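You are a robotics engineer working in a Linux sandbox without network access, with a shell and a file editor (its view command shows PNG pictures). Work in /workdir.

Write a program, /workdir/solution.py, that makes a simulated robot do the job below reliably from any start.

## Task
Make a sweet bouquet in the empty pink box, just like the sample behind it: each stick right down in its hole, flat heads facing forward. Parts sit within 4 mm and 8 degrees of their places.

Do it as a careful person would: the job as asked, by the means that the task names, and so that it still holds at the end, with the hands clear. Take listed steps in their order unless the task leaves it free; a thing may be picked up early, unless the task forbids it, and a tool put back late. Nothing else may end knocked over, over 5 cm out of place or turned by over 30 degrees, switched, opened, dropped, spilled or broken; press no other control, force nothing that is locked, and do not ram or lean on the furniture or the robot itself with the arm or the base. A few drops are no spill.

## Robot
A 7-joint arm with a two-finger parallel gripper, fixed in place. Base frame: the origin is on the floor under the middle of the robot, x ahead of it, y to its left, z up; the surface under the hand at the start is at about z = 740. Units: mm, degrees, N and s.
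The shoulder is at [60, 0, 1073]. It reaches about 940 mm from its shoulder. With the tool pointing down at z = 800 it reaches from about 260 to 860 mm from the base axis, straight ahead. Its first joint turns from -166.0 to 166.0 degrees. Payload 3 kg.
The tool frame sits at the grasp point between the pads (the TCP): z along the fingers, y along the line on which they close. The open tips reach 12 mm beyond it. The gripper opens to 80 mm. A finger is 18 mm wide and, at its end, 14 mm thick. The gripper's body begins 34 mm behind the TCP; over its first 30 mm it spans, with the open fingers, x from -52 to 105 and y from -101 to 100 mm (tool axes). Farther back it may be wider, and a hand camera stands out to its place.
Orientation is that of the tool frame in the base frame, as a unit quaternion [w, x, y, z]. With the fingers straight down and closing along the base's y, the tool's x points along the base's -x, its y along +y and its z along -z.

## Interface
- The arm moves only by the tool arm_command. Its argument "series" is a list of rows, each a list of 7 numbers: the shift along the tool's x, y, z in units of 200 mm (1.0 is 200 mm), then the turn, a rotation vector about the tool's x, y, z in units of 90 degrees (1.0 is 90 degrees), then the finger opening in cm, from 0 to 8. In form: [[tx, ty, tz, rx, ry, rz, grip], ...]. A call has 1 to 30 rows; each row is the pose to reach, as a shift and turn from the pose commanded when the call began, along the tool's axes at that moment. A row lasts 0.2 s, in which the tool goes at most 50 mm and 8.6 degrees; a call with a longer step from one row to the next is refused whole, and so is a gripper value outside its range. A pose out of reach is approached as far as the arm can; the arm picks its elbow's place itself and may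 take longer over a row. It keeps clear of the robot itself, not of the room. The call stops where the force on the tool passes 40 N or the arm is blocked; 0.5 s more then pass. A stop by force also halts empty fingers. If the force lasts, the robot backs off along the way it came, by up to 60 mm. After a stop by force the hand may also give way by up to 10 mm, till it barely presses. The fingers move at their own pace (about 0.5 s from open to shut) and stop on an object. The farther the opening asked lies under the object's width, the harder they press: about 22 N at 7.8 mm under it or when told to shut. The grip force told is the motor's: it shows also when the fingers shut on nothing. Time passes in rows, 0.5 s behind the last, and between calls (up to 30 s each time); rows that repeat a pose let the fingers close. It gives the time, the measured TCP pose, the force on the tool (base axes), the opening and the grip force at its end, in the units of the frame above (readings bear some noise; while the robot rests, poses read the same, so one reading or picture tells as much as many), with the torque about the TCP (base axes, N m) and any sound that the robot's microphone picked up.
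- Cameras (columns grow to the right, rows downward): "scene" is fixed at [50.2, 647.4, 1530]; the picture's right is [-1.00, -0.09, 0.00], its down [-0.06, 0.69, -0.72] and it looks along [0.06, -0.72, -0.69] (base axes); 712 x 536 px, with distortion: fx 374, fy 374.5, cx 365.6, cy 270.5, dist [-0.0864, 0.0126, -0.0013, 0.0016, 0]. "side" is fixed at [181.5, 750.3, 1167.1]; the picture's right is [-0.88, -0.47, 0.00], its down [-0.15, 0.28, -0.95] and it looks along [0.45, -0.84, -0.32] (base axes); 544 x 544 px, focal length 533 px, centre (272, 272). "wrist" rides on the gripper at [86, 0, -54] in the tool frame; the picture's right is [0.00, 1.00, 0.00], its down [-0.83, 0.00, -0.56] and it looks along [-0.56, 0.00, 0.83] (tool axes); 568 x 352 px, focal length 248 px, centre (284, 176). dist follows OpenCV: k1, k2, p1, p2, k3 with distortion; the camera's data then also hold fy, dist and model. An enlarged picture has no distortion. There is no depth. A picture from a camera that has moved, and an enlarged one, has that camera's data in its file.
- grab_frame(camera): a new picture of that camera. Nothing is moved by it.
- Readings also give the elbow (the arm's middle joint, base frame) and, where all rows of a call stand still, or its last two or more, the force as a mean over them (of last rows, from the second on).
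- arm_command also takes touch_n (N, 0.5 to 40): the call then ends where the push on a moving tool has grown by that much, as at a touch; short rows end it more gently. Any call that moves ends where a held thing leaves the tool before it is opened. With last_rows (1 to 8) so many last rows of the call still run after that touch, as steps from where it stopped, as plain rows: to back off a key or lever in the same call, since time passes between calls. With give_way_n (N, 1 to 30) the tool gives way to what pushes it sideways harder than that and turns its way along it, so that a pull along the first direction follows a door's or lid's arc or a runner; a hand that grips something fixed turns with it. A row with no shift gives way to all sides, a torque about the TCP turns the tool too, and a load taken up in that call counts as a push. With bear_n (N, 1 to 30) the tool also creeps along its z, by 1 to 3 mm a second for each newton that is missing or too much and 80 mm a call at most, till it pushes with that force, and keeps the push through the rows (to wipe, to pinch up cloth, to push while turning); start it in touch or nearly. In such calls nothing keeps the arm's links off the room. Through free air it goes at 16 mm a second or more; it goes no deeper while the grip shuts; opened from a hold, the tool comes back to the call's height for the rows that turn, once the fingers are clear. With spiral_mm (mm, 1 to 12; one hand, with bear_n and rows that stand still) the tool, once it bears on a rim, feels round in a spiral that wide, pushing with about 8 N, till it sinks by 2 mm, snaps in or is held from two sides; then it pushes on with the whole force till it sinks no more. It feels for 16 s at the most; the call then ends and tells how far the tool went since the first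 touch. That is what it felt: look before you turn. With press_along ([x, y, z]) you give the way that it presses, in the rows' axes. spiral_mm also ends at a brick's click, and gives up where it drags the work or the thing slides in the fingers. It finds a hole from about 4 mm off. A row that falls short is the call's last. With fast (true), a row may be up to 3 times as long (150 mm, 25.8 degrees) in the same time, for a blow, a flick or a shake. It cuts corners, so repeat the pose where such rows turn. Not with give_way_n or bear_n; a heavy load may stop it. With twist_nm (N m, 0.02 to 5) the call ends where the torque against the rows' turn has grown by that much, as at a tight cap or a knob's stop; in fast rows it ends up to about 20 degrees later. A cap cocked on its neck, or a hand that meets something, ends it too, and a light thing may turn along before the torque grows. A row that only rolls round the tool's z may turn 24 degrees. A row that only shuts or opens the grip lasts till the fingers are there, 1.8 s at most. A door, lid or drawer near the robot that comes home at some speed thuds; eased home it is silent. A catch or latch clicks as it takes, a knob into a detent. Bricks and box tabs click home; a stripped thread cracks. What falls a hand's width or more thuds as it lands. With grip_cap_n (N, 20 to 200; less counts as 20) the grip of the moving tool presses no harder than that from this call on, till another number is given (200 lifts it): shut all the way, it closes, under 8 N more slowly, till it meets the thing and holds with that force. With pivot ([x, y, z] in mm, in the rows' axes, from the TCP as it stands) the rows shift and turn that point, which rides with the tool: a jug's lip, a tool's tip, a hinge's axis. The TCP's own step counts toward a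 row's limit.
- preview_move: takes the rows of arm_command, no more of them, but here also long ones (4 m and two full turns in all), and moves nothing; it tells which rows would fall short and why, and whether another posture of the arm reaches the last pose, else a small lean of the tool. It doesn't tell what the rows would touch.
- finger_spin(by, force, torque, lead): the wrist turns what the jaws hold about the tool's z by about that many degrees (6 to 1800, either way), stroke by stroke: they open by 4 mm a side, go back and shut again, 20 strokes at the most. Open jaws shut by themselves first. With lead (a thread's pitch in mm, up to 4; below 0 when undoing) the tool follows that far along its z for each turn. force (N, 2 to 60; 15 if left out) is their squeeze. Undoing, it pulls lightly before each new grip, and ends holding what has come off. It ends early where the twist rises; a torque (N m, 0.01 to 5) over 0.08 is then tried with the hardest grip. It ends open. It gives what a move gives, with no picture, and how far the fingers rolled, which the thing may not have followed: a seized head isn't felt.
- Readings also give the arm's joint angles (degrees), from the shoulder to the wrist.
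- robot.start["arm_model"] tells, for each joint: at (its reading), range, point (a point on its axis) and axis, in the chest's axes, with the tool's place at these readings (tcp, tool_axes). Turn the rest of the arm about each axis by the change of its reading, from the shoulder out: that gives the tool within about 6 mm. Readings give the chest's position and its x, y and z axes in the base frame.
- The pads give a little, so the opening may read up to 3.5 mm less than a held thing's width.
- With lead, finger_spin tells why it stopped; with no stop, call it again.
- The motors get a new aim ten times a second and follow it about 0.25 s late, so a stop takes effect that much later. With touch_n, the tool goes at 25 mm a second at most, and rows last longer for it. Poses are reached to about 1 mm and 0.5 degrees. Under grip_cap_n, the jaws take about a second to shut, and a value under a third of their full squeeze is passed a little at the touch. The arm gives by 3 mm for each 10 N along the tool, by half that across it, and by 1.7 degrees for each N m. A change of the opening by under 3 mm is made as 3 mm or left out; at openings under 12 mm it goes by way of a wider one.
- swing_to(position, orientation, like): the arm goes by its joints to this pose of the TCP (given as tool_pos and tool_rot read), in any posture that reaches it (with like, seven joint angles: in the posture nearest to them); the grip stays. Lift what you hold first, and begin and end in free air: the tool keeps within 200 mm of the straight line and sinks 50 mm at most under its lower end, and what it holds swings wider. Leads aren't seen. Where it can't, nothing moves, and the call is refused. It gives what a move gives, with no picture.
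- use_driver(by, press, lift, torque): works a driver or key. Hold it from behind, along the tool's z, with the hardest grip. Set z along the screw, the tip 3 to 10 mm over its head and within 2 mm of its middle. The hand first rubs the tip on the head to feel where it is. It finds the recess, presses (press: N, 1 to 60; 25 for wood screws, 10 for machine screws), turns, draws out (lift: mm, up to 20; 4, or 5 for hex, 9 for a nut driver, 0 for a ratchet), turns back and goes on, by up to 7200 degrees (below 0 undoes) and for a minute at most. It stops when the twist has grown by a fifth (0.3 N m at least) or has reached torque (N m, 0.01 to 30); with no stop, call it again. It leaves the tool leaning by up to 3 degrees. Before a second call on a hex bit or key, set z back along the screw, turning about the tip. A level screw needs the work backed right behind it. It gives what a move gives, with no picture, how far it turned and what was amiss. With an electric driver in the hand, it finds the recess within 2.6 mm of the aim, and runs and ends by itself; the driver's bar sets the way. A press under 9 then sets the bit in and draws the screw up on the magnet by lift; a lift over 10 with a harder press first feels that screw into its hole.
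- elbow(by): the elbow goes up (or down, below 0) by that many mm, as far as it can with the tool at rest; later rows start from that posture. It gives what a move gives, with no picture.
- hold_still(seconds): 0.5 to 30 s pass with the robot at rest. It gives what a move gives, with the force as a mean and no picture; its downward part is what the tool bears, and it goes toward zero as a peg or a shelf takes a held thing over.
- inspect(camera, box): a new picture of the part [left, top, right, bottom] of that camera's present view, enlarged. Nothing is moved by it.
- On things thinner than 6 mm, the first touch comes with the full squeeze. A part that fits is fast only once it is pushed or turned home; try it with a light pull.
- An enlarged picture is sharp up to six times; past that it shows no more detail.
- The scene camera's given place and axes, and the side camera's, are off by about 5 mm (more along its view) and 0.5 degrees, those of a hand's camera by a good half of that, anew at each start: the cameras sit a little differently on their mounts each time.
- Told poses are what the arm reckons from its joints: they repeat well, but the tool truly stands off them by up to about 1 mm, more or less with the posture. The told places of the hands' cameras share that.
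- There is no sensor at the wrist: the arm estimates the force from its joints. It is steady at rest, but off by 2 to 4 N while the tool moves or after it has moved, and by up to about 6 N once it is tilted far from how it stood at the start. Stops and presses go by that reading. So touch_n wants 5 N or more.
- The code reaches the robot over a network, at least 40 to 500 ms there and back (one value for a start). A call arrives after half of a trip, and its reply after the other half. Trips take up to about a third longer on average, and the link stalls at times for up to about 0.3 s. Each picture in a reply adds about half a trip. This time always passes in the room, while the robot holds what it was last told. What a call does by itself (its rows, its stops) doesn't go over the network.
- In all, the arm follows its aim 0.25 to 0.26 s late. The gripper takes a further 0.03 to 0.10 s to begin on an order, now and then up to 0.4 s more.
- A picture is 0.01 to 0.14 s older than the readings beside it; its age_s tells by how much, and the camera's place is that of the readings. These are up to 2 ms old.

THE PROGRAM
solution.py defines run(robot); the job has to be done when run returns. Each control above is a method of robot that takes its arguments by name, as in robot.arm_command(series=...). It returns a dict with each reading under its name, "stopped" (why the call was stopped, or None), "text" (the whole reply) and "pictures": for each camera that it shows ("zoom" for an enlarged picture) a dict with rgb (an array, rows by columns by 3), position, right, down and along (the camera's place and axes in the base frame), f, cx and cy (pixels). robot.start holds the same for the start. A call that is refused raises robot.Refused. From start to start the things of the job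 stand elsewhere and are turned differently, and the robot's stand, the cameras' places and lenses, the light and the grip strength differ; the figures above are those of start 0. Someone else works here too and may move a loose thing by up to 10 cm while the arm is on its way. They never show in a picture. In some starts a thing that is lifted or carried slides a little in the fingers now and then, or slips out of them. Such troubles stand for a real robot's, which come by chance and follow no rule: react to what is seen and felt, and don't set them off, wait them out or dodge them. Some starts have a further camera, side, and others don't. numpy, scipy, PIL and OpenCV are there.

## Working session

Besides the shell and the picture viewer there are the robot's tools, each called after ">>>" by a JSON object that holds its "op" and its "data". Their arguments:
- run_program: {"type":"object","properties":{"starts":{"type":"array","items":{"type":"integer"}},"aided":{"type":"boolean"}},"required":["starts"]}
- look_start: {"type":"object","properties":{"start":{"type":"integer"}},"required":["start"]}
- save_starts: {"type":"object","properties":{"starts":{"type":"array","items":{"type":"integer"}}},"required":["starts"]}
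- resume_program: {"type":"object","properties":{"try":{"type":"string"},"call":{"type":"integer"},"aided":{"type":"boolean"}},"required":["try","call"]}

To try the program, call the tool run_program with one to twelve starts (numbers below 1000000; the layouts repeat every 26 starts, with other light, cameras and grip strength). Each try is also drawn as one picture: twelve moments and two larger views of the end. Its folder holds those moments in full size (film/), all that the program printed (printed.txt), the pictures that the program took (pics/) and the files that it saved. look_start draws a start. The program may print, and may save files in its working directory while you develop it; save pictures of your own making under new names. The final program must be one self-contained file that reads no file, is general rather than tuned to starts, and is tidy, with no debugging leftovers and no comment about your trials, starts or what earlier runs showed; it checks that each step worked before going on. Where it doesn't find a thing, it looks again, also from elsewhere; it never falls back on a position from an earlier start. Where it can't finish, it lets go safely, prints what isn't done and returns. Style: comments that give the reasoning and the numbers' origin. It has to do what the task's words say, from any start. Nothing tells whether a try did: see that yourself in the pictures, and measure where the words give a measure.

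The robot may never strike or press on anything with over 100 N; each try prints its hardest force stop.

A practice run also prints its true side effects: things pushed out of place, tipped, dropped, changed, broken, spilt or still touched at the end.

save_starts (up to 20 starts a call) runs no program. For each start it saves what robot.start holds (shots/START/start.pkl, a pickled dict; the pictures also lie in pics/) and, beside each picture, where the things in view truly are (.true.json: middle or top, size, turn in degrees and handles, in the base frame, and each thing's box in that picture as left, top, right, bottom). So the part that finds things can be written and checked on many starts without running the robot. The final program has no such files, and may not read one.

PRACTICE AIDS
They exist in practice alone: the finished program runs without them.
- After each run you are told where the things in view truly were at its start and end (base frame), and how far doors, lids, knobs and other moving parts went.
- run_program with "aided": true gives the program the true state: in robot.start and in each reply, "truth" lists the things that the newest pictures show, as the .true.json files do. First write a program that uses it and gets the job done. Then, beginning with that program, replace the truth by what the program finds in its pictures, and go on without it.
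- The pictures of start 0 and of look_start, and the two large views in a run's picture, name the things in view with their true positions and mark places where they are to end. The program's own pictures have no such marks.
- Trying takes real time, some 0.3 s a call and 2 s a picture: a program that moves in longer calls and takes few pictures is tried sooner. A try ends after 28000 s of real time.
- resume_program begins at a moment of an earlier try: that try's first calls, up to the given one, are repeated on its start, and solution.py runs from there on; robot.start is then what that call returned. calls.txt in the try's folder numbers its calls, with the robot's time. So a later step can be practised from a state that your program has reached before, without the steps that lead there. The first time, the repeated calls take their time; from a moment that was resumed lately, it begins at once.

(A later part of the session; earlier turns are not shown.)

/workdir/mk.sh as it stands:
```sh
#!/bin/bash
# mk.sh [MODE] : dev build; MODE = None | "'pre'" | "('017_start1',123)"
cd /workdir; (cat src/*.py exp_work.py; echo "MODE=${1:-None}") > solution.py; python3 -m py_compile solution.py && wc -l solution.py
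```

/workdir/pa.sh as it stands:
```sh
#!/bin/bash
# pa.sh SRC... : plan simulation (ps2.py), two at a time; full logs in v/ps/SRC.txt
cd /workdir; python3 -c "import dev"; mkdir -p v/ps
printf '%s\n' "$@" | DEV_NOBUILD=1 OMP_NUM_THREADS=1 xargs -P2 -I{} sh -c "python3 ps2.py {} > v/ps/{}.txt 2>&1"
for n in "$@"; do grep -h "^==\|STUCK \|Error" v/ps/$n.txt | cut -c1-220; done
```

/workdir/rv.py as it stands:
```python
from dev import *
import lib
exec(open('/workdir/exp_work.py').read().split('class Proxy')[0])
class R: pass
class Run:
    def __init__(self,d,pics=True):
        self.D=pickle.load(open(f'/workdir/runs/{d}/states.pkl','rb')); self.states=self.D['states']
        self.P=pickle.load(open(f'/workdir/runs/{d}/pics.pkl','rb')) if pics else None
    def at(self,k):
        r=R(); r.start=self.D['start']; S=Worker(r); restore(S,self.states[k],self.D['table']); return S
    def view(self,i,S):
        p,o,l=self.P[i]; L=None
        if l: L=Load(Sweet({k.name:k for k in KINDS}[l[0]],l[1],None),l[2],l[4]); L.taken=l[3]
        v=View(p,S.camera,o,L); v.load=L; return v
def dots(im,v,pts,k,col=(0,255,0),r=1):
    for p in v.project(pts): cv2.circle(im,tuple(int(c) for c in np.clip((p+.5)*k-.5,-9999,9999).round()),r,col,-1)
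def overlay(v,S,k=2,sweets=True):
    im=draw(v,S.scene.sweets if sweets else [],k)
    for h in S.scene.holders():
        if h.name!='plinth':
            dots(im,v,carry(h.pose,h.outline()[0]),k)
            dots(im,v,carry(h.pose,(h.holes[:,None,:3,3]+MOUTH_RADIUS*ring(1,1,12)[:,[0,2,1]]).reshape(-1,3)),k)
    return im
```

```bash
cd /workdir && sed -n 331,623p src/i_plan.py
```

```text
                totals = np.maximum(worst[best], rate_presses(obstacles, shifted(tools[best], by)))
                if np.isfinite(totals).any():
                    drags.append(Drag(sweet, tools[best[totals.argmin()]], place, totals.min() + count / 6))
    return drags


class Planner:
    """Chooses the next move. The box is filled row by row from its lowest sweets to its
    tallest, so that the hand always passes over what is in it already."""

    def __init__(self, arm, scene):
        self.arm, self.scene = arm, scene
        self.failed = []            # tool poses at which a grip has failed
        self.detours = Counter()    # by sort: how often one was moved, but not into the box
        self.rightings = Counter()  # by hole: how often its sweet was set right
        self.emptied = Counter()    # by hole: how often its sweet had to make way

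    def shunned(self, tools):
        """The cost of coming near where the hand has failed before."""
        marks = carry(tools, 40 * np.eye(3))
        return sum(4 * (np.abs(marks - carry(tool, 40 * np.eye(3))).max((1, 2)) < 20) for tool in self.failed)

    def picks(self, sweet, obstacles):
        """The grips by which a sweet can be taken from where it is, and its way out."""
        if self.arm.load:
            return Grips([inverse(self.arm.load.grip)], [self.arm.load.width], [0.0]), None
        found, out = grips_of(sweet.kind)[:0], way_out(sweet, obstacles)
        for choices in (plain_choices, tight_choices):
            if out is not None and (choices is plain_choices or not sweet.holder and found.costs.min(initial=99) > DETOUR):
                grips = grips_of(sweet.kind, choices)
                grips = grips.best(rate_grips(obstacles, grips, sweet.pose, out) + self.shunned(sweet.pose @ grips.holds), 120)
                found = (found + grips).best(0, 120)
        return found, out

    def seats(self, sweet, holder, holes, obstacles):
        """In the box a flat head faces forward, with either face; elsewhere it may turn freely."""
        kind = sweet.kind
        spins = range(0, 360, 180 if holder is self.scene.box and kind is not BALL else 30)
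        above = kind.body[kind.body[:, 2] > HOLE_DEPTH + 5 - kind.reach]
        spots = [Spot(holder.seat(hole, kind) @ pose(turn(spin * EZ)), holder, hole) for hole in holes for spin in spins
                 if hole in self.scene.free_holes(holder) or (holder, hole) == (sweet.holder, sweet.hole)]
        return [spot for spot in spots if (obstacles.to_all(
            carry(spot.pose, above[:, :3]) + np.array([0, 0.5, 1])[:, None, None] * spot.out) - above[:, 3]).min() > 0]

    def goals(self, sweet, holes, obstacles):
        return self.seats(sweet, self.scene.box, [hole for hole in holes if str(self.scene.wanted(hole)) == str(sweet)], obstacles)

    def stand_spots(self, sweet, goals, obstacles):
        """Holes of the stands in which a sweet can be taken anew, by a grip that suits a goal.
        One that is only put aside has no goal yet, and any plain grip will do; but it should stay
        the hand's half width away from the loose sweets that are still to be taken."""
        spots = [spot for block in self.scene.stands for spot in self.seats(sweet, block, self.scene.free_holes(block), obstacles)]
        grips = usual_grips(sweet.kind, 60)
        grips = grips.best(np.min([rate_grips(obstacles, grips, goal.pose, goal.out) for goal in goals] or [0], 0),
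                           30 if sweet.kind is BALL else 8)
        costs = costs_at(spots, grips, obstacles)
        if not goals:
            loose = [other for other in self.scene.kit() if not other.holder and other is not sweet]
            crowds = [sum(np.linalg.norm((spot.pose - other.pose)[:2, 3]) < 130 for other in loose) for spot in spots]
            costs = np.minimum(costs, DETOUR) + DETOUR / 2 * np.array(crowds)
        return priced(spots, costs + DETOUR * (1 + self.detours[str(sweet)] / 2))

    def open_table(self, kind, rots, obstacles):
        """Poses of a sweet, turned in these ways, on open parts of the table near the box. A ball
        rolls round its stick's tip, so it is best left twice its length from the edge, and 500 mm
        out, where the hand can lean to every side."""
        table = self.scene.table
        heads = lattice(np.arange(-800, 801, 60), np.arange(-800, 801, 60), [table.z + 1])
        heads = heads[(np.abs(np.linalg.norm(heads[:, :2], axis=1) - 570) < 190) & (table.inside(heads) > 100)]
        heads = heads[obstacles.in_the_open(heads)]
        costs = (np.linalg.norm(heads - self.scene.box.pose[:3, 3], axis=1) - 2 * np.minimum(table.inside(heads), 180)
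                 - 5 * np.minimum(np.linalg.norm(heads[:, :2], axis=1), 500))
        heads = heads[np.argsort(costs)[:12:2]]
        heights = (kind.body[:, 3] - rots[:, 2] @ kind.body[:, :3].T).max(1)
        places = [pose(rot, head + height * EZ) for head in heads for rot, height in zip(rots, heights)]
        return [place for place in places if table.inside(carry(place, kind.tip)) > 30
                and obstacles.sweet_room(kind, shifted(place, 20 * EZ)[None])[0] > 15]

    def table_spots(self, sweet, obstacles):
        """Places where a sweet can lie in the open and be taken from beyond its head, by a
        hand that leans 45 degrees, and so leans no more than that when it has righted it."""
        rots = [frame_of(turn(yaw * EZ) @ EX, face * EZ, (0, 0, 0))[:3, :3] for yaw in range(0, 360, 30) for face in (-1, 1)]
        spots = [Spot(place) for place in self.open_table(sweet.kind, np.array(rots), obstacles)]
        grips = grips_of(sweet.kind)
        grips = grips[(np.abs(grips.holds[:, 0, 1]) > 0.99) & (np.abs(np.abs(grips.holds[:, 1, 2]) - 0.707) < 0.01)
                      & (grips.holds[:, 2, 2] < 0)]
        return priced(spots, costs_at(spots, grips, obstacles) + DETOUR * (2 + self.detours[str(sweet)]))

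    def last_spots(self, sweet, hold, obstacles):
        """Places on the table for a sweet that the hand cannot lay flat: with the pads side by
        side, so that it can turn between them, and with its head as low and its stick as level as
        can be. A lean of over 15 degrees toward the camera would bring that down on the table first."""
        rots = np.array([turn(yaw * EZ) @ turn(lean * EY) @ DOWN for yaw in range(0, 360, 30) for lean in (-15, 10, 30, 50)])
        extra = DETOUR * (self.detours[str(sweet)] + (0 if on_end(sweet) else 5))
        return [Spot(place, cost=(place[2, 3] - self.scene.table.z) / 5 + DETOUR * abs(place[2, 2]) + extra)
                for place in self.open_table(sweet.kind, rots @ hold[:3, :3].T, obstacles)]

    def passable(self, move):
        """Whether the arm has a way to the sweet, and with it to its spot."""
        arm, sweet = self.arm, move.sweet
        start = arm.aim if arm.load else shifted(sweet.pose @ move.hold, move.out)
        goal = shifted(move.spot.pose @ move.hold, move.spot.out)
        load = Load(sweet, inverse(move.hold), move.width)
        if find_way(arm, self.scene.obstacles([sweet]), start, goal, move.width, load) is None:
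            return False
        hover = backed(sweet.pose @ move.hold, HOVER)
        return arm.load or find_way(arm, self.scene.obstacles(), arm.aim, hover, move.width + 2 * GAP) is not None

    def first_passable(self, moves):
        return next((move for move in sorted(moves, key=lambda move: move.cost)[:24] if self.passable(move)), None)

    def route(self, sweets, holes, lane=None, aside=False, only_easy=False):
        """A move that takes one of the sweets toward one of the box's holes: straight there if
        that is easy, else by way of a stand or of the open table, for a better grip. With
        `aside` it is enough that the sweet leaves its place. It is not put down in `lane`."""
        def moves_to(spots, sweet, picks, out, obstacles):
            spots = [spot for spot in spots if not (lane and lane.blocked_by(sweet.kind, spot.pose))]
            if self.arm.load:
                spots = [spot for spot in spots if not (spot.holder and self.arm.load.unsure)
                         and not np.any(self.shunned(spot.pose @ picks.holds))]
            return cheapest_moves(sweet, picks, out, spots, obstacles)

        cases, moves = [], []
        for sweet in sweets:
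            obstacles = self.scene.obstacles([sweet])
            goals = self.goals(sweet, holes, obstacles)
            picks, out = self.picks(sweet, obstacles) if goals or aside else ([], None)
            if len(picks):
                cases.append((goals, (sweet, picks, out, obstacles)))
                direct = moves_to(*cases[-1][:1], *cases[-1][1])
                moves += direct
                easy = self.first_passable(move for move in direct if move.cost < 1.5 * DETOUR)
                if easy:
                    return easy
        if only_easy:
            return None
        for goals, case in cases:
            in_vain = case[0].holder and not aside and self.detours[str(case[0])] > 8
            if not in_vain and (min((move.cost for move in moves), default=np.inf) > 2.5 * DETOUR or case is cases[0][1]):
                moves += moves_to(self.stand_spots(case[0], goals, case[3]), *case)
        awkward = [case for _, case in cases if self.arm.load or not case[0].holder and self.detours[str(case[0])] <= 8
                   and (lane or not ((case[1].costs < DETOUR) & (case[1].holds[:, 2, 2] < -0.7)).any())]
        for case in awkward:
            limit = 99 if case[3].in_the_open(case[0].pose[:3, 3]) and not self.arm.load else 3
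            if min((move.cost for move in moves), default=np.inf) > limit * DETOUR:
                moves += moves_to(self.table_spots(case[0], case[3]), *case)
        return self.first_passable(moves) or self.first_passable(
            move for sweet, picks, out, obstacles in awkward for i, hold in enumerate(picks.holds[:6])
            for move in moves_to(self.last_spots(sweet, hold, obstacles), sweet, picks[[i]], out, obstacles))

    def drags(self, sweet, obstacles):
        """Drags after which a sweet is much easier to take, the best first."""
        if sweet.holder or sweet.kind is BALL or self.detours[str(sweet)] > 8 or way_out(sweet, obstacles) is None:
            return []
        now = self.picks(sweet, obstacles)[0].costs.min(initial=np.inf)
        drags = straight_drags(sweet, obstacles) if now > 2 * DETOUR else []
        grips = grips_of(sweet.kind)
        grips = grips[np.isfinite(leaning(sweet.pose @ grips.holds)) & (np.abs((sweet.pose @ grips.holds)[:, 2, 1]) < 0.3)]
        ends = costs_at([Spot(drag.place) for drag in drags], grips, obstacles)
        for drag, end in zip(drags, ends):
            drag.cost += DETOUR + 2 * end + np.sum(self.shunned(drag.tool[None]))
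        return sorted((drag for drag, end in zip(drags, ends) if end < now - DETOUR), key=lambda drag: drag.cost)

    def drag(self, sweets):
        drags = [drag for sweet in sweets for drag in self.drags(sweet, self.scene.obstacles([sweet]))[:3]]
        return next((drag for drag in sorted(drags, key=lambda drag: drag.cost) if find_way(
            self.arm, self.scene.obstacles(), self.arm.aim, shifted(drag.tool, HOVER * EZ), 0)), None)

    def lanes(self, sweet, holes, movable):
        """The picks, drags and ways into the box that would be much easier without the movable
        sweets, each with its cost."""
        model, bare, full = self.arm.model, self.scene.obstacles([sweet, *movable]), self.scene.obstacles([sweet])
        if self.scene.placed(sweet):
            yield from grip_lanes(model, sweet, self.pinches(sweet, bare)[1], 2 * EZ)
            return
        (picks, out), taking = self.picks(sweet, bare), self.picks(sweet, full)[0].costs.min(initial=np.inf)
        yield from grip_lanes(model, sweet, picks[picks.costs < taking - DETOUR][:20], out)
        yield from ((drag.cost, drag.lane(model)) for drag in self.drags(sweet, bare)[:8])
        grips = usual_grips(sweet.kind, 150)
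        now = costs_at(self.goals(sweet, holes, full), grips, full).min(initial=np.inf)
        for goal in self.goals(sweet, holes, bare)[:4] if now > 2 * DETOUR and np.isfinite(taking) else ():
            puts = grips.best(rate_grips(bare, grips, goal.pose, goal.out), 6)
            yield from grip_lanes(model, Sweet(sweet.kind, sweet.colour, goal.pose), puts[puts.costs < now - DETOUR], goal.out)

    def unblock(self, sweets, holes, aside=False):
        """A move that takes another sweet out of the lane that the fewest block. One that is
        in its place in the box counts double, as it has to go back, and makes way twice at most."""
        scene, options = self.scene, []
        for sweet in sweets:
            movable = [other for other in scene.sweets if other is not sweet and self.detours[str(other)] <= 8
                       and (other in scene.kit() or scene.placed(other) and self.emptied[other.hole] < 2)]
            for cost, lane in self.lanes(sweet, [] if aside else holes, movable):
                blockers = [other for other in movable if lane.blocked_by(other.kind, other.pose)]
                options.append((cost + DETOUR * sum(1 + scene.placed(other) for other in blockers), lane, blockers))
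        for _, lane, blockers in sorted((option for option in options if option[2]), key=lambda option: option[0])[:5]:
            move = self.route(blockers, holes, lane, aside=True) or self.drag(blockers)
            if move:
                return move
        return None

    def advance(self, sweets, holes, aside=False):
        """A move that brings one of the sweets nearer to the box: itself, or what is in its way.
        A bow is hardly longer than thick and may tip over when dragged, so that comes last."""
        move = self.route(sweets, holes, aside=aside)
        if move is None or move.cost > 4.5 * DETOUR:
            move = self.drag(sweet for sweet in sweets if sweet.kind is not BOW) or self.unblock(sweets, holes, aside) or move
        return move or self.drag(sweet for sweet in sweets if sweet.kind is BOW)

    def pinches(self, sweet, obstacles):
        """The seat nearest to how a sweet stands in its hole, and the grips that set it right
        there: on its faces, if it has any."""
        seat, grips = self.scene.box.seat(sweet.hole, sweet.kind), grips_of(sweet.kind)
        if sweet.kind is BALL:
            seat = frame_of(seat[:3, 2], sweet.pose[:3, 1], seat[:3, 3])
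        else:
            seat = frame_of(seat[:3, 2], seat[:3, 1] * np.sign(seat[:3, 1] @ sweet.pose[:3, 1]), seat[:3, 3])
            grips = grips[on_faces(sweet.kind, grips.holds)]
        return seat, grips.best(np.maximum(*(rate_grips(obstacles, grips, place, 2 * EZ) for place in (sweet.pose, seat)))
                                + self.shunned(sweet.pose @ grips.holds), 6)

    def righting(self, sweet):
        """A pinch that sets a sweet right. If it is plainly wrong and hemmed in, its neighbours
        have to make way."""
        seat, grips = self.pinches(sweet, self.scene.obstacles([sweet]))
        for hold, width, cost in zip(grips.holds, grips.widths, grips.costs):
            if find_way(self.arm, self.scene.obstacles(), self.arm.aim, backed(sweet.pose @ hold, HOVER), width + 2 * GAP):
                return Move(sweet, hold, width, 2 * EZ, Spot(seat, self.scene.box, sweet.hole), cost)
        return self.unblock([sweet], []) if sweet.fault > 1.5 else None

    def later(self, holes):
        """The obstacles as they will be when these holes are filled and the kit is gone."""
        box = self.scene.box
        filled = [Sweet(one.kind, one.colour, box.seat(one.hole, one.kind)) for one in self.scene.pattern if one.hole in holes]
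        return self.scene.obstacles(self.scene.kit(), filled)

    def urgent(self, sweet, rows):
        """Whether a loose sweet had better be fetched before the next row goes into the box:
        because it stands on end and may topple, because it is hard to take and the arm will need the
        room over the box, which only the balls leave free, or because those before it would shut it in."""
        if on_end(sweet):
            return True
        if self.scene.wanted(rows[0][0]).kind.reach > BALL.reach:
            if self.picks(sweet, self.scene.obstacles([sweet]))[0].costs.min(initial=np.inf) > 2 * DETOUR:
                return True
        if self.scene.box.distance(sweet.pose[:3, 3]) > 160:
            return False
        last = max(i for i, row in enumerate(rows) if str(sweet) in [str(self.scene.wanted(hole)) for hole in row])
        now, then = (self.picks(sweet, self.later(holes))[0].costs.min(initial=np.inf) for holes in ([], sum(rows[:last + 1], [])))
        return then >= max(now + 3, DETOUR)

    def cost_as_last(self, hole, holes):
        """What it costs to fill a hole after the other ones."""
        kind, obstacles = self.scene.wanted(hole).kind, self.later(set(holes) - {hole})
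        return costs_at([Spot(self.scene.box.seat(hole, kind), self.scene.box)], grips_of(kind).best(0, 150), obstacles)[0]

    def layers(self, row):
        """Splits a row so that the holes which their neighbours would shut in come first."""
        costs = np.array([self.cost_as_last(hole, row) for hole in row])
        hard = [hole for hole, cost in zip(row, costs) if cost > max(DETOUR, costs.min() + 1)]
        return (self.layers(hard) if hard else []) + [[hole for hole in row if hole not in hard]]

    def rows(self):
        """The holes still to be filled, row by row. The front row may come last if the hand
        can still get at it then: in the stand its sweets are hemmed in by taller ones."""
        holes = self.scene.unfilled()
        rows = [[hole for hole in row if hole in holes] for row in self.scene.box.rows() if set(row) & set(holes)]
        if len(rows) > 1 and rows[0] == [0] and self.cost_as_last(0, holes) < 1.5 * DETOUR:
            rows.append(rows.pop(0))
        return self.layers(rows[0]) + rows[1:] if rows else []

    def next_move(self):
        """The move to make now, or None if there is nothing more that can be done."""
        def needed(holes):
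            sorts = {str(self.scene.wanted(hole)) for hole in holes}
            return sorted((sweet for sweet in self.scene.kit() if str(sweet) in sorts), key=lambda sweet: bool(sweet.holder))

        for sweet in self.scene.sweets:
            if sweet.fault > 1 and self.scene.placed(sweet) and self.rightings[sweet.hole] < 3 and not self.arm.load:
                move = self.righting(sweet)
                if move:
                    return move
        rows = self.rows()
        if not rows:
            return None
        now = rows[0] + [0] * (rows[-1] == [0])
        if self.arm.load:
            return self.route([self.arm.load.sweet], now, aside=True)
        urgent = [sweet for sweet in needed(sum(rows, [])) if not sweet.holder and self.urgent(sweet, rows)]
        move = urgent and self.advance(urgent, now, aside=True)
        move = move or rows[0] != now and self.route(needed([0]), [0], only_easy=True)
        for row in rows:
            move = move or self.advance(needed(row), row)
        return move or None
```

```bash
cd /workdir && cat src/j_work.py src/k_run.py; grep -n "DEV" src/[a-i]*.py
```

```text
# ---------------------------------------------------------------- making the moves

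TOUCH = 6.0         # N; the reading wanders by up to 4 N while the arm moves
SEATED = (-8, 15)   # mm short of its seat that a stick in its hole may seem, if it has slid in the pads
# Where a stick's tip tries for its hole, the likeliest first: mostly along the way that it
# swings about the pads' line of closing. The countersink takes a tip that is 2.7 mm off, so
# these leave no gap.
PECKS = sorted(((4.5 * (along + aside % 2 / 2), 3.9 * aside) for along in range(-4, 5) for aside in range(-2, 3)),
               key=lambda peck: np.hypot(peck[0], 2 * peck[1]))[:13]


def log(*words):  # DEV
    print(*[np.round(w, 1) if isinstance(w, (float, np.ndarray, np.floating)) else w for w in words])  # DEV


class Worker(Surveyor):
    """Takes and places the sweets, and checks each step by eye and by touch."""

    def __init__(self, robot):
        super().__init__(robot)
        self.planner = Planner(self.arm, self.scene)
        self.focus = None       # the place of the work in hand
        self.checked = set()    # holes of the box that were looked at, with no mishap since

    def confirm(self, view, holder=None):
        """Holds a new view against the scene, and fits the block at hand anew unless its
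        top is seen at under 20 degrees."""
        scene = self.scene
        for sweet in scene.sweets:
            if view.frames(sweet.pose[:3, 3], -15) and view.scale(sweet.pose[:3, 3]) > 0.8:
                share, seen = colour_share(sweet, [view], [scene.blind(view, sweet)])
                if seen > 0.8 and share < 0.1 and not sweet.doubted:
                    sweet.doubted = True
                    raise Surprise(f"a {sweet} is no longer where it was", sweet.pose[:3, 3])
        if holder and angle_between(view.eye - holder.pose[:3, 3], EZ) < 70:
            before = holder.pose  # DEV
            fits = scene.refit_holder(holder, [view], known=True)
            log("   holder", fits, (holder.pose - before)[:2, 3], difference(holder.pose, before)[1])  # DEV
            if fits is False:
                raise Surprise(f"the {holder.name} is no longer where it was", holder.pose[:3, 3])

    def sight(self, sweet, holder=None):
        """Takes a picture and fits a sweet anew to it, unless it is hidden."""
        view = self.picture()
        self.confirm(view, holder)
        before = sweet.pose
        quality = self.scene.refit(sweet, [view], [self.scene.blind(view, sweet)])
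        log("   sight", quality and quality * 100, (sweet.pose - before)[:3, 3], turn_of(before[:3, :3].T @ sweet.pose[:3, :3]))  # DEV
        if quality is not None and quality < 0.2:
            sweet.pose = before
            raise Surprise(f"a {sweet} is not as it should be", before[:3, 3])

    def check_load(self, near):
        """Finds how the held sweet lies in the hand, in view of bare wood near a pose, since
        a stick hardly shows against the white box. Some grips hide the stick altogether."""
        load, obstacles = self.arm.load, self.scene.obstacles()
        if not unseen(load.sweet.kind, inverse(load.grip)[None])[0] and any(
                self.travel(tool, obstacles) for tool in backdrops(obstacles, near, load)[:9:3]):
            grip = stick_in_hand(self.picture(), load)
            load.grip = load.grip if grip is None else grip
            log("   load", grip is not None, "turn", turn_of(load.grip[:3, :3] @ load.taken[:3, :3].T), "tip", carry(load.grip, load.sweet.kind.tip) - carry(load.taken, load.sweet.kind.tip),  # DEV
                "w", self.arm.width(), "at", (self.arm.aim - near)[:3, 3].round())  # DEV

    def approach(self, tool, opening):
        """Goes to a pose with the fingers no wider than need be, and opens them there."""
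        arm = self.arm
        if opening < arm.opening:
            arm.grip(opening)
        if not self.travel(tool, self.scene.obstacles()):
            self.planner.failed.append(backed(tool, -HOVER))
            raise Surprise("the hand found no way to its work")
        if opening > arm.opening:
            arm.grip(opening)

    def pinch(self, move):
        """Looks at a sweet from close by, comes in round it and shuts the fingers on it."""
        arm, sweet = self.arm, move.sweet
        self.approach(backed(sweet.pose @ move.hold, HOVER), move.width + 2 * GAP)
        self.sight(sweet, sweet.holder)
        tool = sweet.pose @ move.hold
        arm.move(backed(tool, HOVER))
        arm.touch(tool, TOUCH + 2)
        there = difference(arm.measured(), tool)[0] < 3
        if there:
            arm.grip(0)
            off = (inverse(arm.measured()) @ tool)[:3, 3] * (1, 0, 1)       # the pads centre it between them
            arm.load = Load(sweet, shifted(inverse(move.hold), off), move.width)
        log("   shut", there, arm.width(), move.width, np.array(arm.reading["contact_force"]), (arm.measured() - tool)[:3, 3])  # DEV
        if not arm.holds():
            arm.load = None
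            arm.grip(max(arm.width(), move.width) + 2 * GAP)
            arm.move(backed(arm.aim, HOVER), step=15)
            self.planner.failed.append(tool)
            sweet.seen_close = False
            raise Surprise(f"the fingers did not get a {sweet} between them")
        self.scene.sweets.remove(sweet)

    def take(self, move):
        self.pinch(move)
        sweet = move.sweet
        self.planner.emptied[sweet.hole] += sweet.holder is self.scene.box
        sweet.holder = sweet.hole = None
        if not self.arm.move(shifted(self.arm.aim, move.out), step=15):
            raise Surprise(f"a {sweet} did not come up ({self.arm.reading['stopped']})")

    def lower(self, place, axis, force=TOUCH, past=2.5):
        """Lowers the held sweet by touch, to a little past its place; tells how far short it stays."""
        arm = self.arm
        arm.touch(shifted(place, -past * axis) @ inverse(arm.load.grip), force, step=1.5)
        if not arm.holds():
            raise Surprise(f"a {arm.load.sweet} slipped out of the fingers")
        short = (arm.measured() @ arm.load.grip - place)[:3, 3] @ axis
        log("   down", short, bool(arm.reading["stopped"]), np.array(arm.reading["contact_force"]))  # DEV
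        return short

    def bring(self, spot):
        """Takes the held sweet to the way out of its spot."""
        arm, load = self.arm, self.arm.load
        if not self.travel(shifted(spot.pose, spot.out) @ inverse(load.grip), self.scene.obstacles()):
            self.planner.failed.append(spot.pose @ inverse(load.grip))
            raise Surprise(f"the hand found no way with a {load.sweet}")
        if not arm.holds():
            raise Surprise(f"a {load.sweet} slipped out of the fingers", arm.aim[:3, 3])

    def peck(self, seat, axis):
        """Tries a stick in its hole, and tells how far short of its seat it stays. Only one that
        is well past the mouth gets a firmer push, as any other might fold over in the pads.
        If it stays out, or finds no bottom, it is lifted again."""
        self.arm.move(shifted(seat, (HOLE_DEPTH + 7) * axis) @ inverse(self.arm.load.grip), step=15)
        short = self.lower(seat, axis)
        if 3 < short < HOLE_DEPTH - 8:
            short = self.lower(seat, axis, force=2.5 * TOUCH)
        if short < -2:
            short = self.lower(seat, axis, past=2 - SEATED[0])
        if not SEATED[0] < short < SEATED[1]:
            self.arm.move(shifted(self.arm.aim, (HOLE_DEPTH + 7 - min(short, HOLE_DEPTH)) * axis), step=15)
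        return short

    def insert(self, spot):
        """Looks at the stick, then at the hole, and tries. A touch on the top tells how far the
        sweet has slid along its stick, so it looks and tries once more; then it pecks round about.
        If the top seems to sink meanwhile, the stick is folding over, and more pecks are no use."""
        arm, load, axis = self.arm, self.arm.load, unit(spot.out)
        in_holder, top = inverse(spot.holder.pose) @ spot.pose, 0
        for count, (along, aside) in enumerate([(0, 0), *PECKS]):
            if count < 2:
                self.check_load(shifted(spot.pose, spot.out) @ inverse(load.grip))
                self.bring(spot)
                self.confirm(self.picture(), spot.holder)
                spot.pose = spot.holder.pose @ in_holder
            mouth = frame_of(axis, arm.aim[:3, 1] + 0.01 * arm.aim[:3, 0])
            short = self.peck(shifted(spot.pose, carry(mouth, (along, aside, 0))), axis)
            if short <= SEATED[0]:
                break
            if short < SEATED[1]:
                load.sweet.fault = short / 3
                return
            self.checked.clear()
            if count == 0 and short > HOLE_DEPTH + 1.5:
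                load.taken, load.grip = (grip @ pose(pos=(HOLE_DEPTH - short) * EZ) for grip in (load.taken, load.grip))
            elif short < top - 3:
                break
            else:
                top = max(top, short)
        self.bring(spot)
        load.unsure = True
        raise Surprise(f"a {load.sweet} did not go into its hole")

    def release(self, place, holder=None, hole=None):
        arm, sweet = self.arm, self.arm.load.sweet
        opening, arm.load = arm.load.width + 2 * GAP, None
        arm.grip(opening)
        sweet.pose, sweet.holder, sweet.hole = place, holder, hole
        self.scene.sweets.append(sweet)
        arm.move(backed(arm.aim, HOVER), step=15)

    def lay(self, spot):
        """Lowers the held sweet till its head is on the table. A sloping stick touches first
        and turns in the pads; one that stays on end is left to topple."""
        arm, load = self.arm, self.arm.load
        self.bring(spot)
        fall = spot.pose[2, 3] - self.scene.table.z - load.sweet.kind.half[1] + 7
        if self.lower(shifted(spot.pose, -fall * EZ), EZ) > fall + 17 and not load.unsure:
            arm.move(shifted(arm.aim, spot.out), step=15)
            load.unsure = True
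            raise Surprise(f"a {load.sweet} met something on its way down to the table")
        self.release(arm.measured() @ load.grip)
        self.examine(load.sweet)

    def put(self, spot):
        load = self.arm.load
        sweet, self.focus = load.sweet, spot.pose[:3, 3]
        self.planner.detours[str(sweet)] += spot.holder is not self.scene.box
        if not spot.holder:
            self.lay(spot)
            return
        self.insert(spot)
        self.release(spot.pose, spot.holder, spot.hole)
        if sweet.kind is not BALL and not on_faces(sweet.kind, inverse(load.taken)):
            sweet.fault = max(sweet.fault, 1.1)     # only a grip on its faces squares a head
        self.sight(sweet)

    def right(self, move):
        """Pinches a sweet in its hole, by the faces if it has any, turns it to face forward
        and presses it home."""
        sweet, spot = move.sweet, move.spot
        self.planner.rightings[spot.hole] += 1
        self.checked.discard(spot.hole)
        in_holder = inverse(spot.holder.pose) @ spot.pose
        self.pinch(move)
        seat = spot.holder.pose @ in_holder
        self.arm.move(shifted(seat, 2 * unit(spot.out)) @ inverse(self.arm.load.grip))
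        sweet.fault = self.lower(seat, unit(spot.out), 2 * TOUCH) / 3
        self.release(seat, spot.holder, spot.hole)

    def drag(self, drag):
        """The force is held at a touch's while the hand goes along; at that the pads hold a
        head better than the table does. Three times that force means that it has jammed."""
        arm, sweet = self.arm, drag.sweet
        self.planner.detours[str(sweet)] += 1
        self.approach(shifted(drag.tool, HOVER * EZ), 0)
        before = sweet.pose
        self.sight(sweet)
        tool = shifted(drag.tool, (sweet.pose - before)[:3, 3])
        arm.move(shifted(tool, HOVER * EZ))
        arm.touch(shifted(tool, -4 * EZ), TOUCH)
        landed = abs((arm.measured() - tool)[2, 3]) < 3
        log("   press", (arm.measured() - tool)[:3, 3])  # DEV
        if landed:
            down = (arm.aim[:3, :3].T @ -EZ).tolist()
            arm.follow(arm.path(arm.aim, shifted(arm.aim, drag.by), step=6), bear_n=TOUCH, press_along=down, touch_n=3 * TOUCH)
            arm.aim = arm.measured()
            log("   dragged", (arm.aim - tool)[:3, 3], arm.reading["stopped"], np.array(arm.reading["contact_force"]))  # DEV
            sweet.pose = pose(drag.place[:3, :3], sweet.pose[:3, 3] + (arm.aim - tool)[:3, 3] * (1, 1, 0))
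        else:
            self.planner.failed.append(tool)
        arm.move(shifted(arm.aim, HOVER * EZ), step=15)
        self.examine(sweet)

    def examine(self, sweet):
        """Looks from two sides at a sweet that has just been let go of on the table."""
        count, before = len(self.scene.sweets), sweet.pose  # DEV
        self.scene.review(sweet, self.close_views(sweet))
        log("   lies", (self.scene.sweets[-1].pose - before)[:3, 3], difference(self.scene.sweets[-1].pose, before)[1], self.scene.sweets[-1].quality * 100)  # DEV
        if str(sweet) in self.scene.lacking():
            raise Surprise(f"a {sweet} does not lie where it was left")

    def check_box(self):
        """Looks at the bouquet from above and from both sides. What is more than 3 mm too high,
        5 degrees turned or 3.6 mm off at its middle is at fault, which leaves a margin to the 4 mm
        and 8 degrees. Each stick rests against a side of its hole, so only a lean to the front or
        back can add to that."""
        scene, box = self.scene, self.scene.box
        self.focus = box.pose[:3, 3]
        views = [view for aside in (-20, 0, 20)
                 for view in self.look(carry(box.pose, 60 * EZ), 300, box.pose[:3, :3] @ turn(aside * EY) @ (0, -0.15, 1), 330)]
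        if views and scene.refit_holder(box, views, known=True) is False:
            raise Surprise("the box is no longer where it was")
        for sweet in [sweet for sweet in scene.sweets if sweet.holder is box]:
            quality = scene.refit(sweet, *scene.clear_views(sweet, views))
            if quality is not None and quality < 0.2:
                raise Surprise(f"a {sweet} is not in its place in the box")
            off = inverse(box.seat(sweet.hole, sweet.kind)) @ sweet.pose
            turned = 0 if sweet.kind is BALL else wrap(heading(off[:3, 0]), 180)
            log("   check", sweet.hole, quality and quality * 100, off[:3, 3], turned)  # DEV
            lever = (sweet.kind.reach + sweet.kind.half[2] - HOLE_DEPTH) / 2
            lean = np.hypot(off[1, 3] / (sweet.kind.reach - HOLE_DEPTH / 2), np.radians(PLAY))
            sweet.fault = max(off[2, 3] / 3, abs(turned) / 5, lever * lean / 3.6)
        self.checked = {sweet.hole for sweet in scene.sweets if scene.placed(sweet)}

    def step(self, move):
        self.focus = move.sweet.pose[:3, 3]
        log(describe(move))  # DEV
        if isinstance(move, Drag):
            self.drag(move)
        elif move.sweet.holder and (move.sweet.holder, move.sweet.hole) == (move.spot.holder, move.spot.hole):
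            self.right(move)
        else:
            if not self.arm.load:
                self.take(move)
            self.put(move.spot)

    def rise(self):
        """Draws the hand straight up, or else up and inward, to where it is clear of everything."""
        arm, obstacles = self.arm, self.scene.obstacles()
        if arm.load and not arm.holds():
            arm.load = None
        stations = stations_above(arm.aim)
        return any(self.travel(tool, obstacles) for tool in stations[stations[:, 2, 3] >= 1000])

    def work(self):
        """Moves on as long as there is a move. After a surprise the scene is looked over anew,
        and the box is checked whenever a row of it is full, while the hand can still get at it."""
        scene, surprise, stuck = self.scene, None, False
        self.survey()
        for _ in range(100):        # a plain run takes about 25 turns
            try:
                if surprise:
                    place, surprise = surprise.place if surprise.place is not None else self.focus, None
                    self.checked.clear()
                    self.rise()
                    self.survey(place)
                filled = {sweet.hole for sweet in scene.sweets if scene.placed(sweet)}
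                if not self.arm.load and any(set(row) <= filled and not set(row) <= self.checked for row in scene.box.rows()):
                    self.check_box()
                move = self.planner.next_move()
                if move:
                    stuck = False
                    self.step(move)
                elif stuck or not scene.unfilled():
                    return
                else:
                    stuck = True
                    self.planner.failed.clear()
                    self.rise()
                    self.survey()
            except Surprise as new:
                log("SURPRISE", new)  # DEV
                surprise = new

    def leave(self):
        """Lays down whatever is still in the hand, and takes the hand away."""
        arm = self.arm
        if arm.holds():
            arm.load.unsure = True
            move = self.planner.route([arm.load.sweet], [], aside=True)
            if move:
                self.put(move.spot)
        if arm.holds():         # no good place was found: straight down, till it rests on something
            arm.touch(shifted(arm.aim, (self.scene.table.z - arm.aim[2, 3]) * EZ), TOUCH)
            self.release(arm.measured() @ arm.load.grip)
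        self.rise()


def run(robot):
    worker = Worker(robot)
    try:
        worker.work()
    except (Unfinished, Surprise, robot.Refused) as reason:
        print(f"Stopped: {reason}.")
    scene = worker.scene
    for _ in range(3 if scene.table and scene.table.found else 0):
        try:
            worker.leave()
            break
        except (Surprise, robot.Refused) as reason:
            print(f"While leaving: {reason}.")
    for hole in scene.free_holes(scene.sample):
        print(f"Not done: the sample's hole {hole} could not be read.")
    for hole in scene.unfilled():
        print(f"Not done: the {scene.wanted(hole)} for hole {hole} is not in its place.")
    amiss = [sweet for sweet in scene.sweets if sweet.fault > 1.25 and scene.placed(sweet)]
    for sweet in amiss:
        print(f"Not sure: the {sweet} in hole {sweet.hole} may stand too high or turned.")
    if scene.pattern and not scene.unfilled() and not amiss:
        print(f"The bouquet is made: {len(scene.pattern)} sweets stand as in the sample.")
src/b_arm.py:151:            before = self.joints()  # DEV
src/b_arm.py:154:            log("      settle", np.abs(self.model.posture(self.aim[None])[0] - before).max(), np.abs(self.model.posture(self.aim[None])[0] - self.joints()).max())  # DEV
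src/b_arm.py:168:            log("      stop", difference(goal, self.measured())[0], np.array(self.reading["contact_force"]))  # DEV
```

```bash
cd /workdir && cat exp_work.py; cat src/b_arm.py
```

```text
import pickle,time,traceback,sys,os,glob
def describe(m):
    if isinstance(m,Drag): return f"{m.sweet} DRAG {np.round(m.by[:2])} lean {angle_between(m.tool[:3,2],-EZ):.0f} cost {m.cost:.1f}"
    t0=m.sweet.pose@m.hold; t1=m.spot.pose@m.hold
    c=np.abs(m.hold[:3,1]); fam='stick' if m.width<5 else 'ball' if m.sweet.kind is BALL else 'face' if c[1]>.9 else 'long' if c[2]>.9 else 'edge'
    src='loose' if not m.sweet.holder else m.sweet.holder.name+str(m.sweet.hole)
    return f"{m.sweet} {src}->{m.spot.holder.name if m.spot.holder else 'table'} {m.spot.hole} {fam} tilt {angle_between(m.hold[:3,2],-EZ):.0f} lean {angle_between(t0[:3,2],-EZ):.0f},{angle_between(t1[:3,2],-EZ):.0f} cost {m.cost:.1f}"
PICS=[]; STATES=[]; CALLS=[]
def state(S):
    sc=S.scene; hs=[h for h in sc.holders() if h.name!='plinth']
    def H(h): return None if h is None or h not in hs else hs.index(h)
    def sw(s): return (s.kind.name,s.colour,s.pose,H(s.holder),s.hole,s.quality)
    L=S.arm.load
    return dict(error=S.camera.error,wood=S.camera.wood,z=sc.table.z,holders=[(h.name,h.pose) for h in hs],sweets=[sw(s) for s in sc.sweets+sc.pattern],
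        flags=[(s.fault,s.seen_close) for s in sc.sweets+sc.pattern],aim=S.arm.aim,opening=S.arm.opening,reading={k:v for k,v in S.arm.reading.items() if k!='pictures'},
        load=L and (sw(L.sweet),L.grip,L.taken,L.width,L.unsure),failed=list(S.planner.failed),detours=dict(S.planner.detours),rightings=dict(S.planner.rightings),
        calls=getattr(S.robot,'calls',0),pics=len(PICS))
def restore(S,W,table):
    sc=S.scene; t=Table.__new__(Table); t.__dict__.update(table); t.z=W['z']; sc.table=t; H=[]
    for n,p in W['holders']:
        if n=='plinth': continue
        h={'box':sc.box,'sample':sc.sample}.get(n) or stand(); h.pose=p; H.append(h)
        if n=='stand': sc.stands.append(h)
    K={k.name:k for k in KINDS}
    def sw(k,c,p,h,hole,q):
        s=Sweet(K[k],c,p,None if h is None else H[h],hole); s.quality=q; return s
    for e,f in zip(W['sweets'],W.get('flags') or [(False,True)]*99):
        s=sw(*e); s.fault,s.seen_close=f; (sc.pattern if s.holder is sc.sample else sc.sweets).append(s)
    S.camera.error,S.camera.wood,S.camera.calibrated=W['error'],W['wood'],True
    if 'opening' in W:
        S.arm.aim,S.arm.opening,S.arm.reading=W['aim'],W['opening'],W['reading']
        if W['load']: L=S.arm.load=Load(sw(*W['load'][0]),W['load'][1],W['load'][3]); L.taken,L.unsure=W['load'][2],W['load'][4]
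        S.planner.failed,S.planner.detours,S.planner.rightings=W['failed'],Counter(W['detours']),Counter(W['rightings'])
class Proxy:
    def __init__(self,robot): self._r,self.calls,self.start,self.Refused=robot,0,robot.start,robot.Refused
    def __getattr__(self,name):
        f=getattr(self._r,name)
        def call(**k):
            self.calls+=1; r=f(**k); CALLS.append((name,k,{a:b for a,b in r.items() if a not in ('pictures','text')})); return r
        return call
LAST={}
def true_things(robot):
    T=robot.grab_frame(camera='scene').get('truth')
    if isinstance(T,dict): T=T.get('things',T)
    return T or []
def watch(robot):
    if 'truth' not in robot.start: return
    T=true_things(robot); old=LAST.get('T'); LAST['T']=T
    for t in T if old else []:
        d=min([np.linalg.norm(np.subtract(t['centre'],o['centre'])) for o in old if o['name']==t['name']],default=999)
        if d>4: print('      TRUE moved',t['name'],t['centre'],'yaw',t['yaw'],'tilt',t['tilt'],round(d))
def verdict(robot,sc):
    if 'truth' not in robot.start or sc.box.pose is None: return ''
    T=true_things(robot); b=[t for t in T if 'box' in t['name']][0]; box=bouquet_box('b'); box.pose=pose(sc.box.pose[:3,:3],(*b['centre'][:2],785)); out=[]; worst=[0,0,0]
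    for s in sc.pattern:
        seat=box.seat(s.hole,s.kind); c=carry(seat,(s.kind.half[2]-s.kind.reach)/2*EZ)
        t=min([t for t in T if t['name'].startswith(s.kind.name)],key=lambda t:np.linalg.norm(t['centre']-c),default=None)
        if t is None: out.append(f'{s.hole}:unseen'); continue
        e=(t['centre']-c)@box.pose[:3,:3]; dt=t['tilt']-angle_between(seat[:3,2],EZ); dy=0 if s.kind is BALL else wrap(t['yaw']-b['yaw'],180)
        print('   TRUE',s.hole,s,e.round(1),'tilt',round(dt,1),'yaw',dy); worst=np.maximum(worst,[np.linalg.norm(e),abs(dt),abs(dy)])
        if np.linalg.norm(e)>4 or abs(dy)>6: out.append(f'{s.hole}:{np.linalg.norm(e):.1f}/{dy:.0f}')
    return f'TRUE worst {np.round(worst,1)} {out}'
SHAKE=False
def shake(S,k,rng=np.random.default_rng()):
    sc=S.scene
    if S.arm.load: return
    if k in (0,8,18): h=sc.box
    elif k in (3,12): h=sc.stands[k%2]
    elif k==5:
        for s in sc.sweets:
            if not s.holder:
                for _ in range(50):
                    p=shifted(s.pose,rng.uniform(40,100)*turn(rng.uniform(0,360)*EZ)@EX)
                    if sc.obstacles([s]).sweet_room(s.kind,shifted(p,5*EZ)[None])[0]>3 and sc.table.inside(p[:3,3])>60: print('SHAKE',s,(p-s.pose)[:2,3].round()); s.pose=p; break
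        return
    else: return
    for _ in range(300):
        p=h.pose@pose(turn(rng.uniform(-15,15)*EZ),rng.uniform(15,100)*turn(rng.uniform(0,360)*EZ)@EX); rim=carry(p,h.outline()[0])-20*EZ
        if min(o.distance(rim).min() for o in sc.holders() if o is not h)>10 and sc.table.distance(rim).min()>10 and all(np.linalg.norm(rim[:,None,:2]-s.body()[:,:2],axis=-1).min()>5 for s in sc.sweets if not s.holder):
            print('SHAKE',h.name,(p-h.pose)[:2,3].round(),difference(p,h.pose)[1].round())
            for s in sc.sweets:
                if s.holder is h: s.pose=p@inverse(h.pose)@s.pose
            h.pose=p; return
final_run=run
def run(robot):
    t0=time.time(); out=sys.stdout; sys.stdout=open('log.txt','w',buffering=1); np.set_printoptions(suppress=True,linewidth=200)
    robot=Proxy(robot); init,winit,survey,nextm=View.__init__,Worker.__init__,Worker.survey,Planner.next_move; me=[]; mode=MODE
    if isinstance(mode,tuple):
        OLD=pickle.load(open(f'/workdir/runs/{mode[0]}/states.pkl','rb')); robot.start=OLD['start']; old=next(w for w in OLD['states'] if w['calls']==mode[1]); robot.calls=mode[1]
    def keep(self,picture,camera,opening,load=None):
        init(self,picture,camera,opening,load); PICS.append((picture,opening,load and (load.sweet.kind.name,load.sweet.colour,load.grip,load.taken,load.width)))
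    def born(self,r): winit(self,r); me.append(self)
    def save(): pickle.dump(dict(start=robot.start,states=STATES,calls=CALLS,table=me[0].scene.table.__dict__),open('states.pkl','wb'))
    def first(self,*a):
        if self.scene.table is None and mode=='pre':
            keys=pickle.load(open('/workdir/v/keys.pkl','rb')); now=np.r_[robot.start['joint angles'],robot.start['pictures']['wrist']['rgb'].mean((0,1))]
            W=pickle.load(open(f'/workdir/v/w/full{keys[min(keys,key=lambda k:np.abs(np.array(k)-now).sum())]}.pkl','rb')); restore(self,dict(W,z=W['table']['z']),W['table']); return
        if self.scene.table is None and isinstance(mode,tuple): restore(self,old,OLD['table']); return
        t=time.time(); n=len(PICS); survey(self,*a); log('SURVEY',*a,'pics',n,len(PICS),round(time.time()-t),'s lacking',self.scene.lacking(self.arm.load),[f'{s} {np.round(s.pose[:3,3])} q{s.quality:.2f}' for s in self.scene.sweets if not s.holder])
    def plan(self):
        if len(STATES)>48: raise Unfinished('dev cap')
        if SHAKE: shake(me[0],len(STATES))
        watch(robot); STATES.append(state(me[0])); save(); t=time.time(); m=nextm(self); print(f'#{len(STATES)-1} call {robot.calls} pic {len(PICS)} plan {time.time()-t:.0f}s',end=' ' if m else '\n'); return m
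    View.__init__,Worker.__init__,Worker.survey,Planner.next_move=keep,born,first,plan
    err=''
    try: final_run(robot)
    except Exception as e: print(traceback.format_exc()); err=repr(e)
    S=me[0]; last=open('log.txt').read().splitlines()[-1][:100]
    try: err+=verdict(robot,S.scene)
    except Exception as e: print(traceback.format_exc())
    sys.stdout=out; STATES.append(state(S)); save(); pickle.dump(PICS,open('pics.pkl','wb'))
    L=open('log.txt').read().splitlines()
    print('t',round(time.time()-t0),'MB',__import__('resource').getrusage(0).ru_maxrss//1000,'pics',len(PICS),'steps',len(STATES),'surprises',sum('SURPRISE' in l for l in L),'unfilled',S.scene.unfilled(),err,last)

# ---------------------------------------------------------------- the arm

class Kinematics:
    """The arm's model as the robot tells it, for many postures at once."""

    def __init__(self, start):
        model = start["arm_model"]
        chest = pose(np.array(start["chest axes"]).T, start["chest position"])
        self.at = np.array(model["at"])
        self.low, self.high = np.array(model["range"]).T
        self.points = carry(chest, model["point"])
        self.axes = unit(np.array(model["axis"]) @ chest[:3, :3].T)
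        self.tool = chest @ pose(np.array(model["tool_axes"]).T, model["tcp"])
        self.cross = [np.cross(np.eye(3), axis) for axis in self.axes]

    def forward(self, q):
        """Tool poses, and a point on and the direction of each joint's axis."""
        rot, pos = np.tile(np.eye(3), (len(q), 1, 1)), np.zeros((len(q), 3))
        points, axes = [], []
        for i, k in enumerate(self.cross):
            a = np.radians(q[:, i] - self.at[i])[:, None, None]
            points.append(rot @ self.points[i] + pos)
            axes.append(rot @ self.axes[i])
            rot = rot @ (np.eye(3) + np.sin(a) * k + (1 - np.cos(a)) * (k @ k))
            pos = points[-1] - rot @ self.points[i]
        return pose(rot, pos) @ self.tool, np.stack(points, 1), np.stack(axes, 1)

    def solve(self, goals, q, steps=4):
        """Damped steps from the postures q toward the goals. All but the last two also
        unroll the upper arm, which lifts the elbow. Gives the postures and what is left."""
        q = np.array(q, float)
        for step in range(steps + 1):
            tool, points, axes = self.forward(q)
            spin = turn_of(goals[:, :3, :3] @ np.swapaxes(tool[:, :3, :3], 1, 2))
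            miss = np.c_[(goals - tool)[:, :3, 3] / 300, np.radians(spin)]
            if step == steps:
                return q, 300 * np.linalg.norm(miss, axis=1)
            jac = np.concatenate([np.cross(axes, tool[:, None, :3, 3] - points) / 300, axes], 2)
            pull = np.zeros_like(q)
            pull[:, 2] = -0.1 * np.radians(q[:, 2]) * (step < steps - 2)
            normal = np.swapaxes(jac, 1, 2) @ jac + 1e-3 * np.eye(6)
            rest = miss - (pull[:, None] @ jac)[:, 0]
            change = np.degrees(pull + (jac @ np.linalg.solve(normal, rest[..., None]))[..., 0])
            change /= np.maximum(1, np.abs(change).max(1, keepdims=True) / 25)
            q = np.clip(q + change, self.low, self.high)

    def posture(self, goals):
        """The elbow-up posture for each tool pose, and how many degrees it keeps from the
        joints' limits (below zero where the pose is out of reach)."""
        bearing = heading(goals[:, :3, 3] - 210 * goals[:, :3, 2] - self.points[0])
        roll = bearing - lean_and_yaw(goals[:, :3, :3])[1]
        middle = (self.low[6] + self.high[6]) / 2
        q = np.tile([0.0, 20, 0, 105, 0, 55, 0], (len(goals), 1))
        q[:, 0], q[:, 6] = bearing, middle + wrap(roll - middle)
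        q, miss = self.solve(goals, q, 14)
        return q, np.where(miss < 1, self.slack(q), -1)

    def slack(self, q):
        """The degrees left to the nearest limit. The arm is stretched with its elbow at 27."""
        return np.minimum(np.minimum(q - self.low, self.high - q).min(1), q[:, 3] - 27)

    def track(self, q, goals):
        """The postures in which the robot passes these poses from the posture q on, or None if
        it falls short. It takes the least joint steps, so its elbow wanders."""
        postures = [q]
        for goal in goals:
            q, miss = self.solve(goal[None], postures[-1][None], 2)
            if miss[0] > 3:
                return None
            postures.append(q[0])
        return np.array(postures[1:])


class Arm:
    """Moves the tool to poses in the base frame and keeps track of the commanded pose."""

    def __init__(self, robot):
        self.robot = robot
        self.model = Kinematics(robot.start)
        self.reading = robot.start
        self.aim = self.measured()
        self.opening = 80.0
        self.load = None

    def measured(self):
        w, x, y, z = self.reading["tool_rot"]
        return pose(Rotation.from_quat([x, y, z, w]).as_matrix(), self.reading["tool_pos"])

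    def joints(self):
        return np.array(self.reading["joint angles"], float)

    def width(self):
        return self.reading["gripper_width"]

    def span(self):
        """How far apart the fingers are or are about to be."""
        return max(self.opening, self.width())

    def holds(self):
        """The pads give a little, so a held thing reads up to 3.5 mm narrower than it is."""
        return bool(self.load) and max(self.load.width - 4, 1) < self.width() < self.load.width + 4

    def grip(self, opening):
        self.opening = min(opening, 80.0)
        self.follow([self.aim])

    def rows(self, poses):
        local = inverse(self.aim) @ np.asarray(poses)
        grip = np.full(len(local), self.opening / 10)
        return np.c_[local[:, :3, 3] / 200, turn_of(local[:, :3, :3]) / 90, grip].tolist()

    def path(self, start, goal, step=40.0, degrees=7.0):
        """Poses along a straight line, eased at both ends. Lean and yaw change evenly, the
        yaw that way round which keeps the last joint inside its range."""
        ends = np.array([start, goal])
        lean, yaw = lean_and_yaw(ends[:, :3, :3])
        change = wrap(yaw[1] - yaw[0])
        shift = goal[:3, 3] - start[:3, 3]
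        if np.abs(turn_of(start[:3, :3].T @ goal[:3, :3])).max() > 5 or np.linalg.norm(shift) > 80:
            q = self.model.posture(ends)[0]
            wanted = (q[1, 0] - q[0, 0]) - (q[1, 6] - q[0, 6])
            change = wanted + wrap(change - wanted)
        count = max(np.linalg.norm(shift) / step, (np.linalg.norm(lean[1] - lean[0]) + abs(change)) / degrees)
        ramp = np.arange(np.ceil(count) + 2) + 1
        s = np.cumsum(np.minimum(np.minimum(ramp, ramp[::-1]), 3))[:, None]
        s = s / s[-1]
        rot = turn(lean[0] + s * (lean[1] - lean[0])) @ turn((yaw[0] + s * change) * EZ) @ DOWN
        return pose(rot, start[:3, 3] + s * shift)

    def follow(self, poses, **options):
        """Runs through the poses; tells whether the last one was reached. After a stop, or
        a row that fell short, the robot counts on from about where the tool stands. What is
        wrong with that guess is worked off over the next readings, each good to 0.5 mm."""
        for first in range(0, len(poses), 30):
            part = poses[first:first + 30]
            self.reading = self.robot.arm_command(series=self.rows(part), **options)
            short = any(key.startswith("out of reach") for key in self.reading)
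            if self.reading["stopped"] or short:
                self.aim = self.measured()
                return False
            self.aim = between(part[-1], self.measured(), 0.35)
        return True

    def move(self, goal, step=40.0, **options):
        return self.follow(self.path(self.aim, goal, step), **options)

    def settle(self):
        """Lifts the elbow again, if it has wandered far from the posture that was planned for."""
        if np.abs(self.model.posture(self.aim[None])[0] - self.joints()).max() > 30:
            before = self.joints()  # DEV
            self.reading = self.robot.elbow(by=300)
            self.aim = between(self.aim, self.measured(), 0.35)
            log("      settle", np.abs(self.model.posture(self.aim[None])[0] - before).max(), np.abs(self.model.posture(self.aim[None])[0] - self.joints()).max())  # DEV

    def touch(self, goal, force, step=3.0):
        """Goes toward a pose till the push has grown by `force`. A stop takes 0.25 s, in which
        rows of 3 mm go 4 mm. The force reading wanders, so a stop counts only if it comes
        again at the same place."""
        for _ in range(4):
            start, way = self.aim, unit((goal - self.aim)[:3, 3])
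            if self.move(goal, step, touch_n=force):
                return
            gained = (self.aim - start)[:3, 3] @ way
            self.aim = pose(goal[:3, :3], start[:3, 3] + gained * way)      # a touch ends on the row's line
            if gained < 3 or difference(self.aim, goal)[0] < 3:
                return
            log("      stop", difference(goal, self.measured())[0], np.array(self.reading["contact_force"]))  # DEV
```

```bash
cd /workdir && pkill -f pa.sh; pkill xargs; pkill -f ps2.py; for n in $(seq 26 38); do grep -h "^==\|STUCK \|Error" v/ps/r$n.txt | cut -c1-220; done; ./mk.sh; cp -r src v/src_ctx11
```

```text
== r26 20 moves 60 s drags 0 table 0 emptied 0 unsquared [0] 
== r27 22 moves 79 s drags 0 table 1 emptied 0 unsquared [0] 
== r28 23 moves 63 s drags 0 table 1 emptied 0 unsquared [0] 
== r29 23 moves 97 s drags 0 table 0 emptied 0 unsquared [0] 
== r30 22 moves 87 s drags 0 table 1 emptied 0 unsquared [0] STUCK
   STUCK [13] [('orange toffee', None, [605.0, -374.0, 746.0], 0)]
== r31 23 moves 24 s drags 1 table 0 emptied 0 unsquared [] 
== r32 20 moves 32 s drags 0 table 0 emptied 0 unsquared [0] 
== r33 22 moves 36 s drags 0 table 2 emptied 0 unsquared [0] 
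== r34 17 moves 37 s drags 0 table 0 emptied 0 unsquared [0] STUCK
   STUCK [11] [('orange toffee', None, [279.0, 842.0, 747.0], 0)]
== r35 26 moves 83 s drags 1 table 1 emptied 0 unsquared [0] 
== r37 24 moves 86 s drags 1 table 1 emptied 0 unsquared [0] 
2819 solution.py
```

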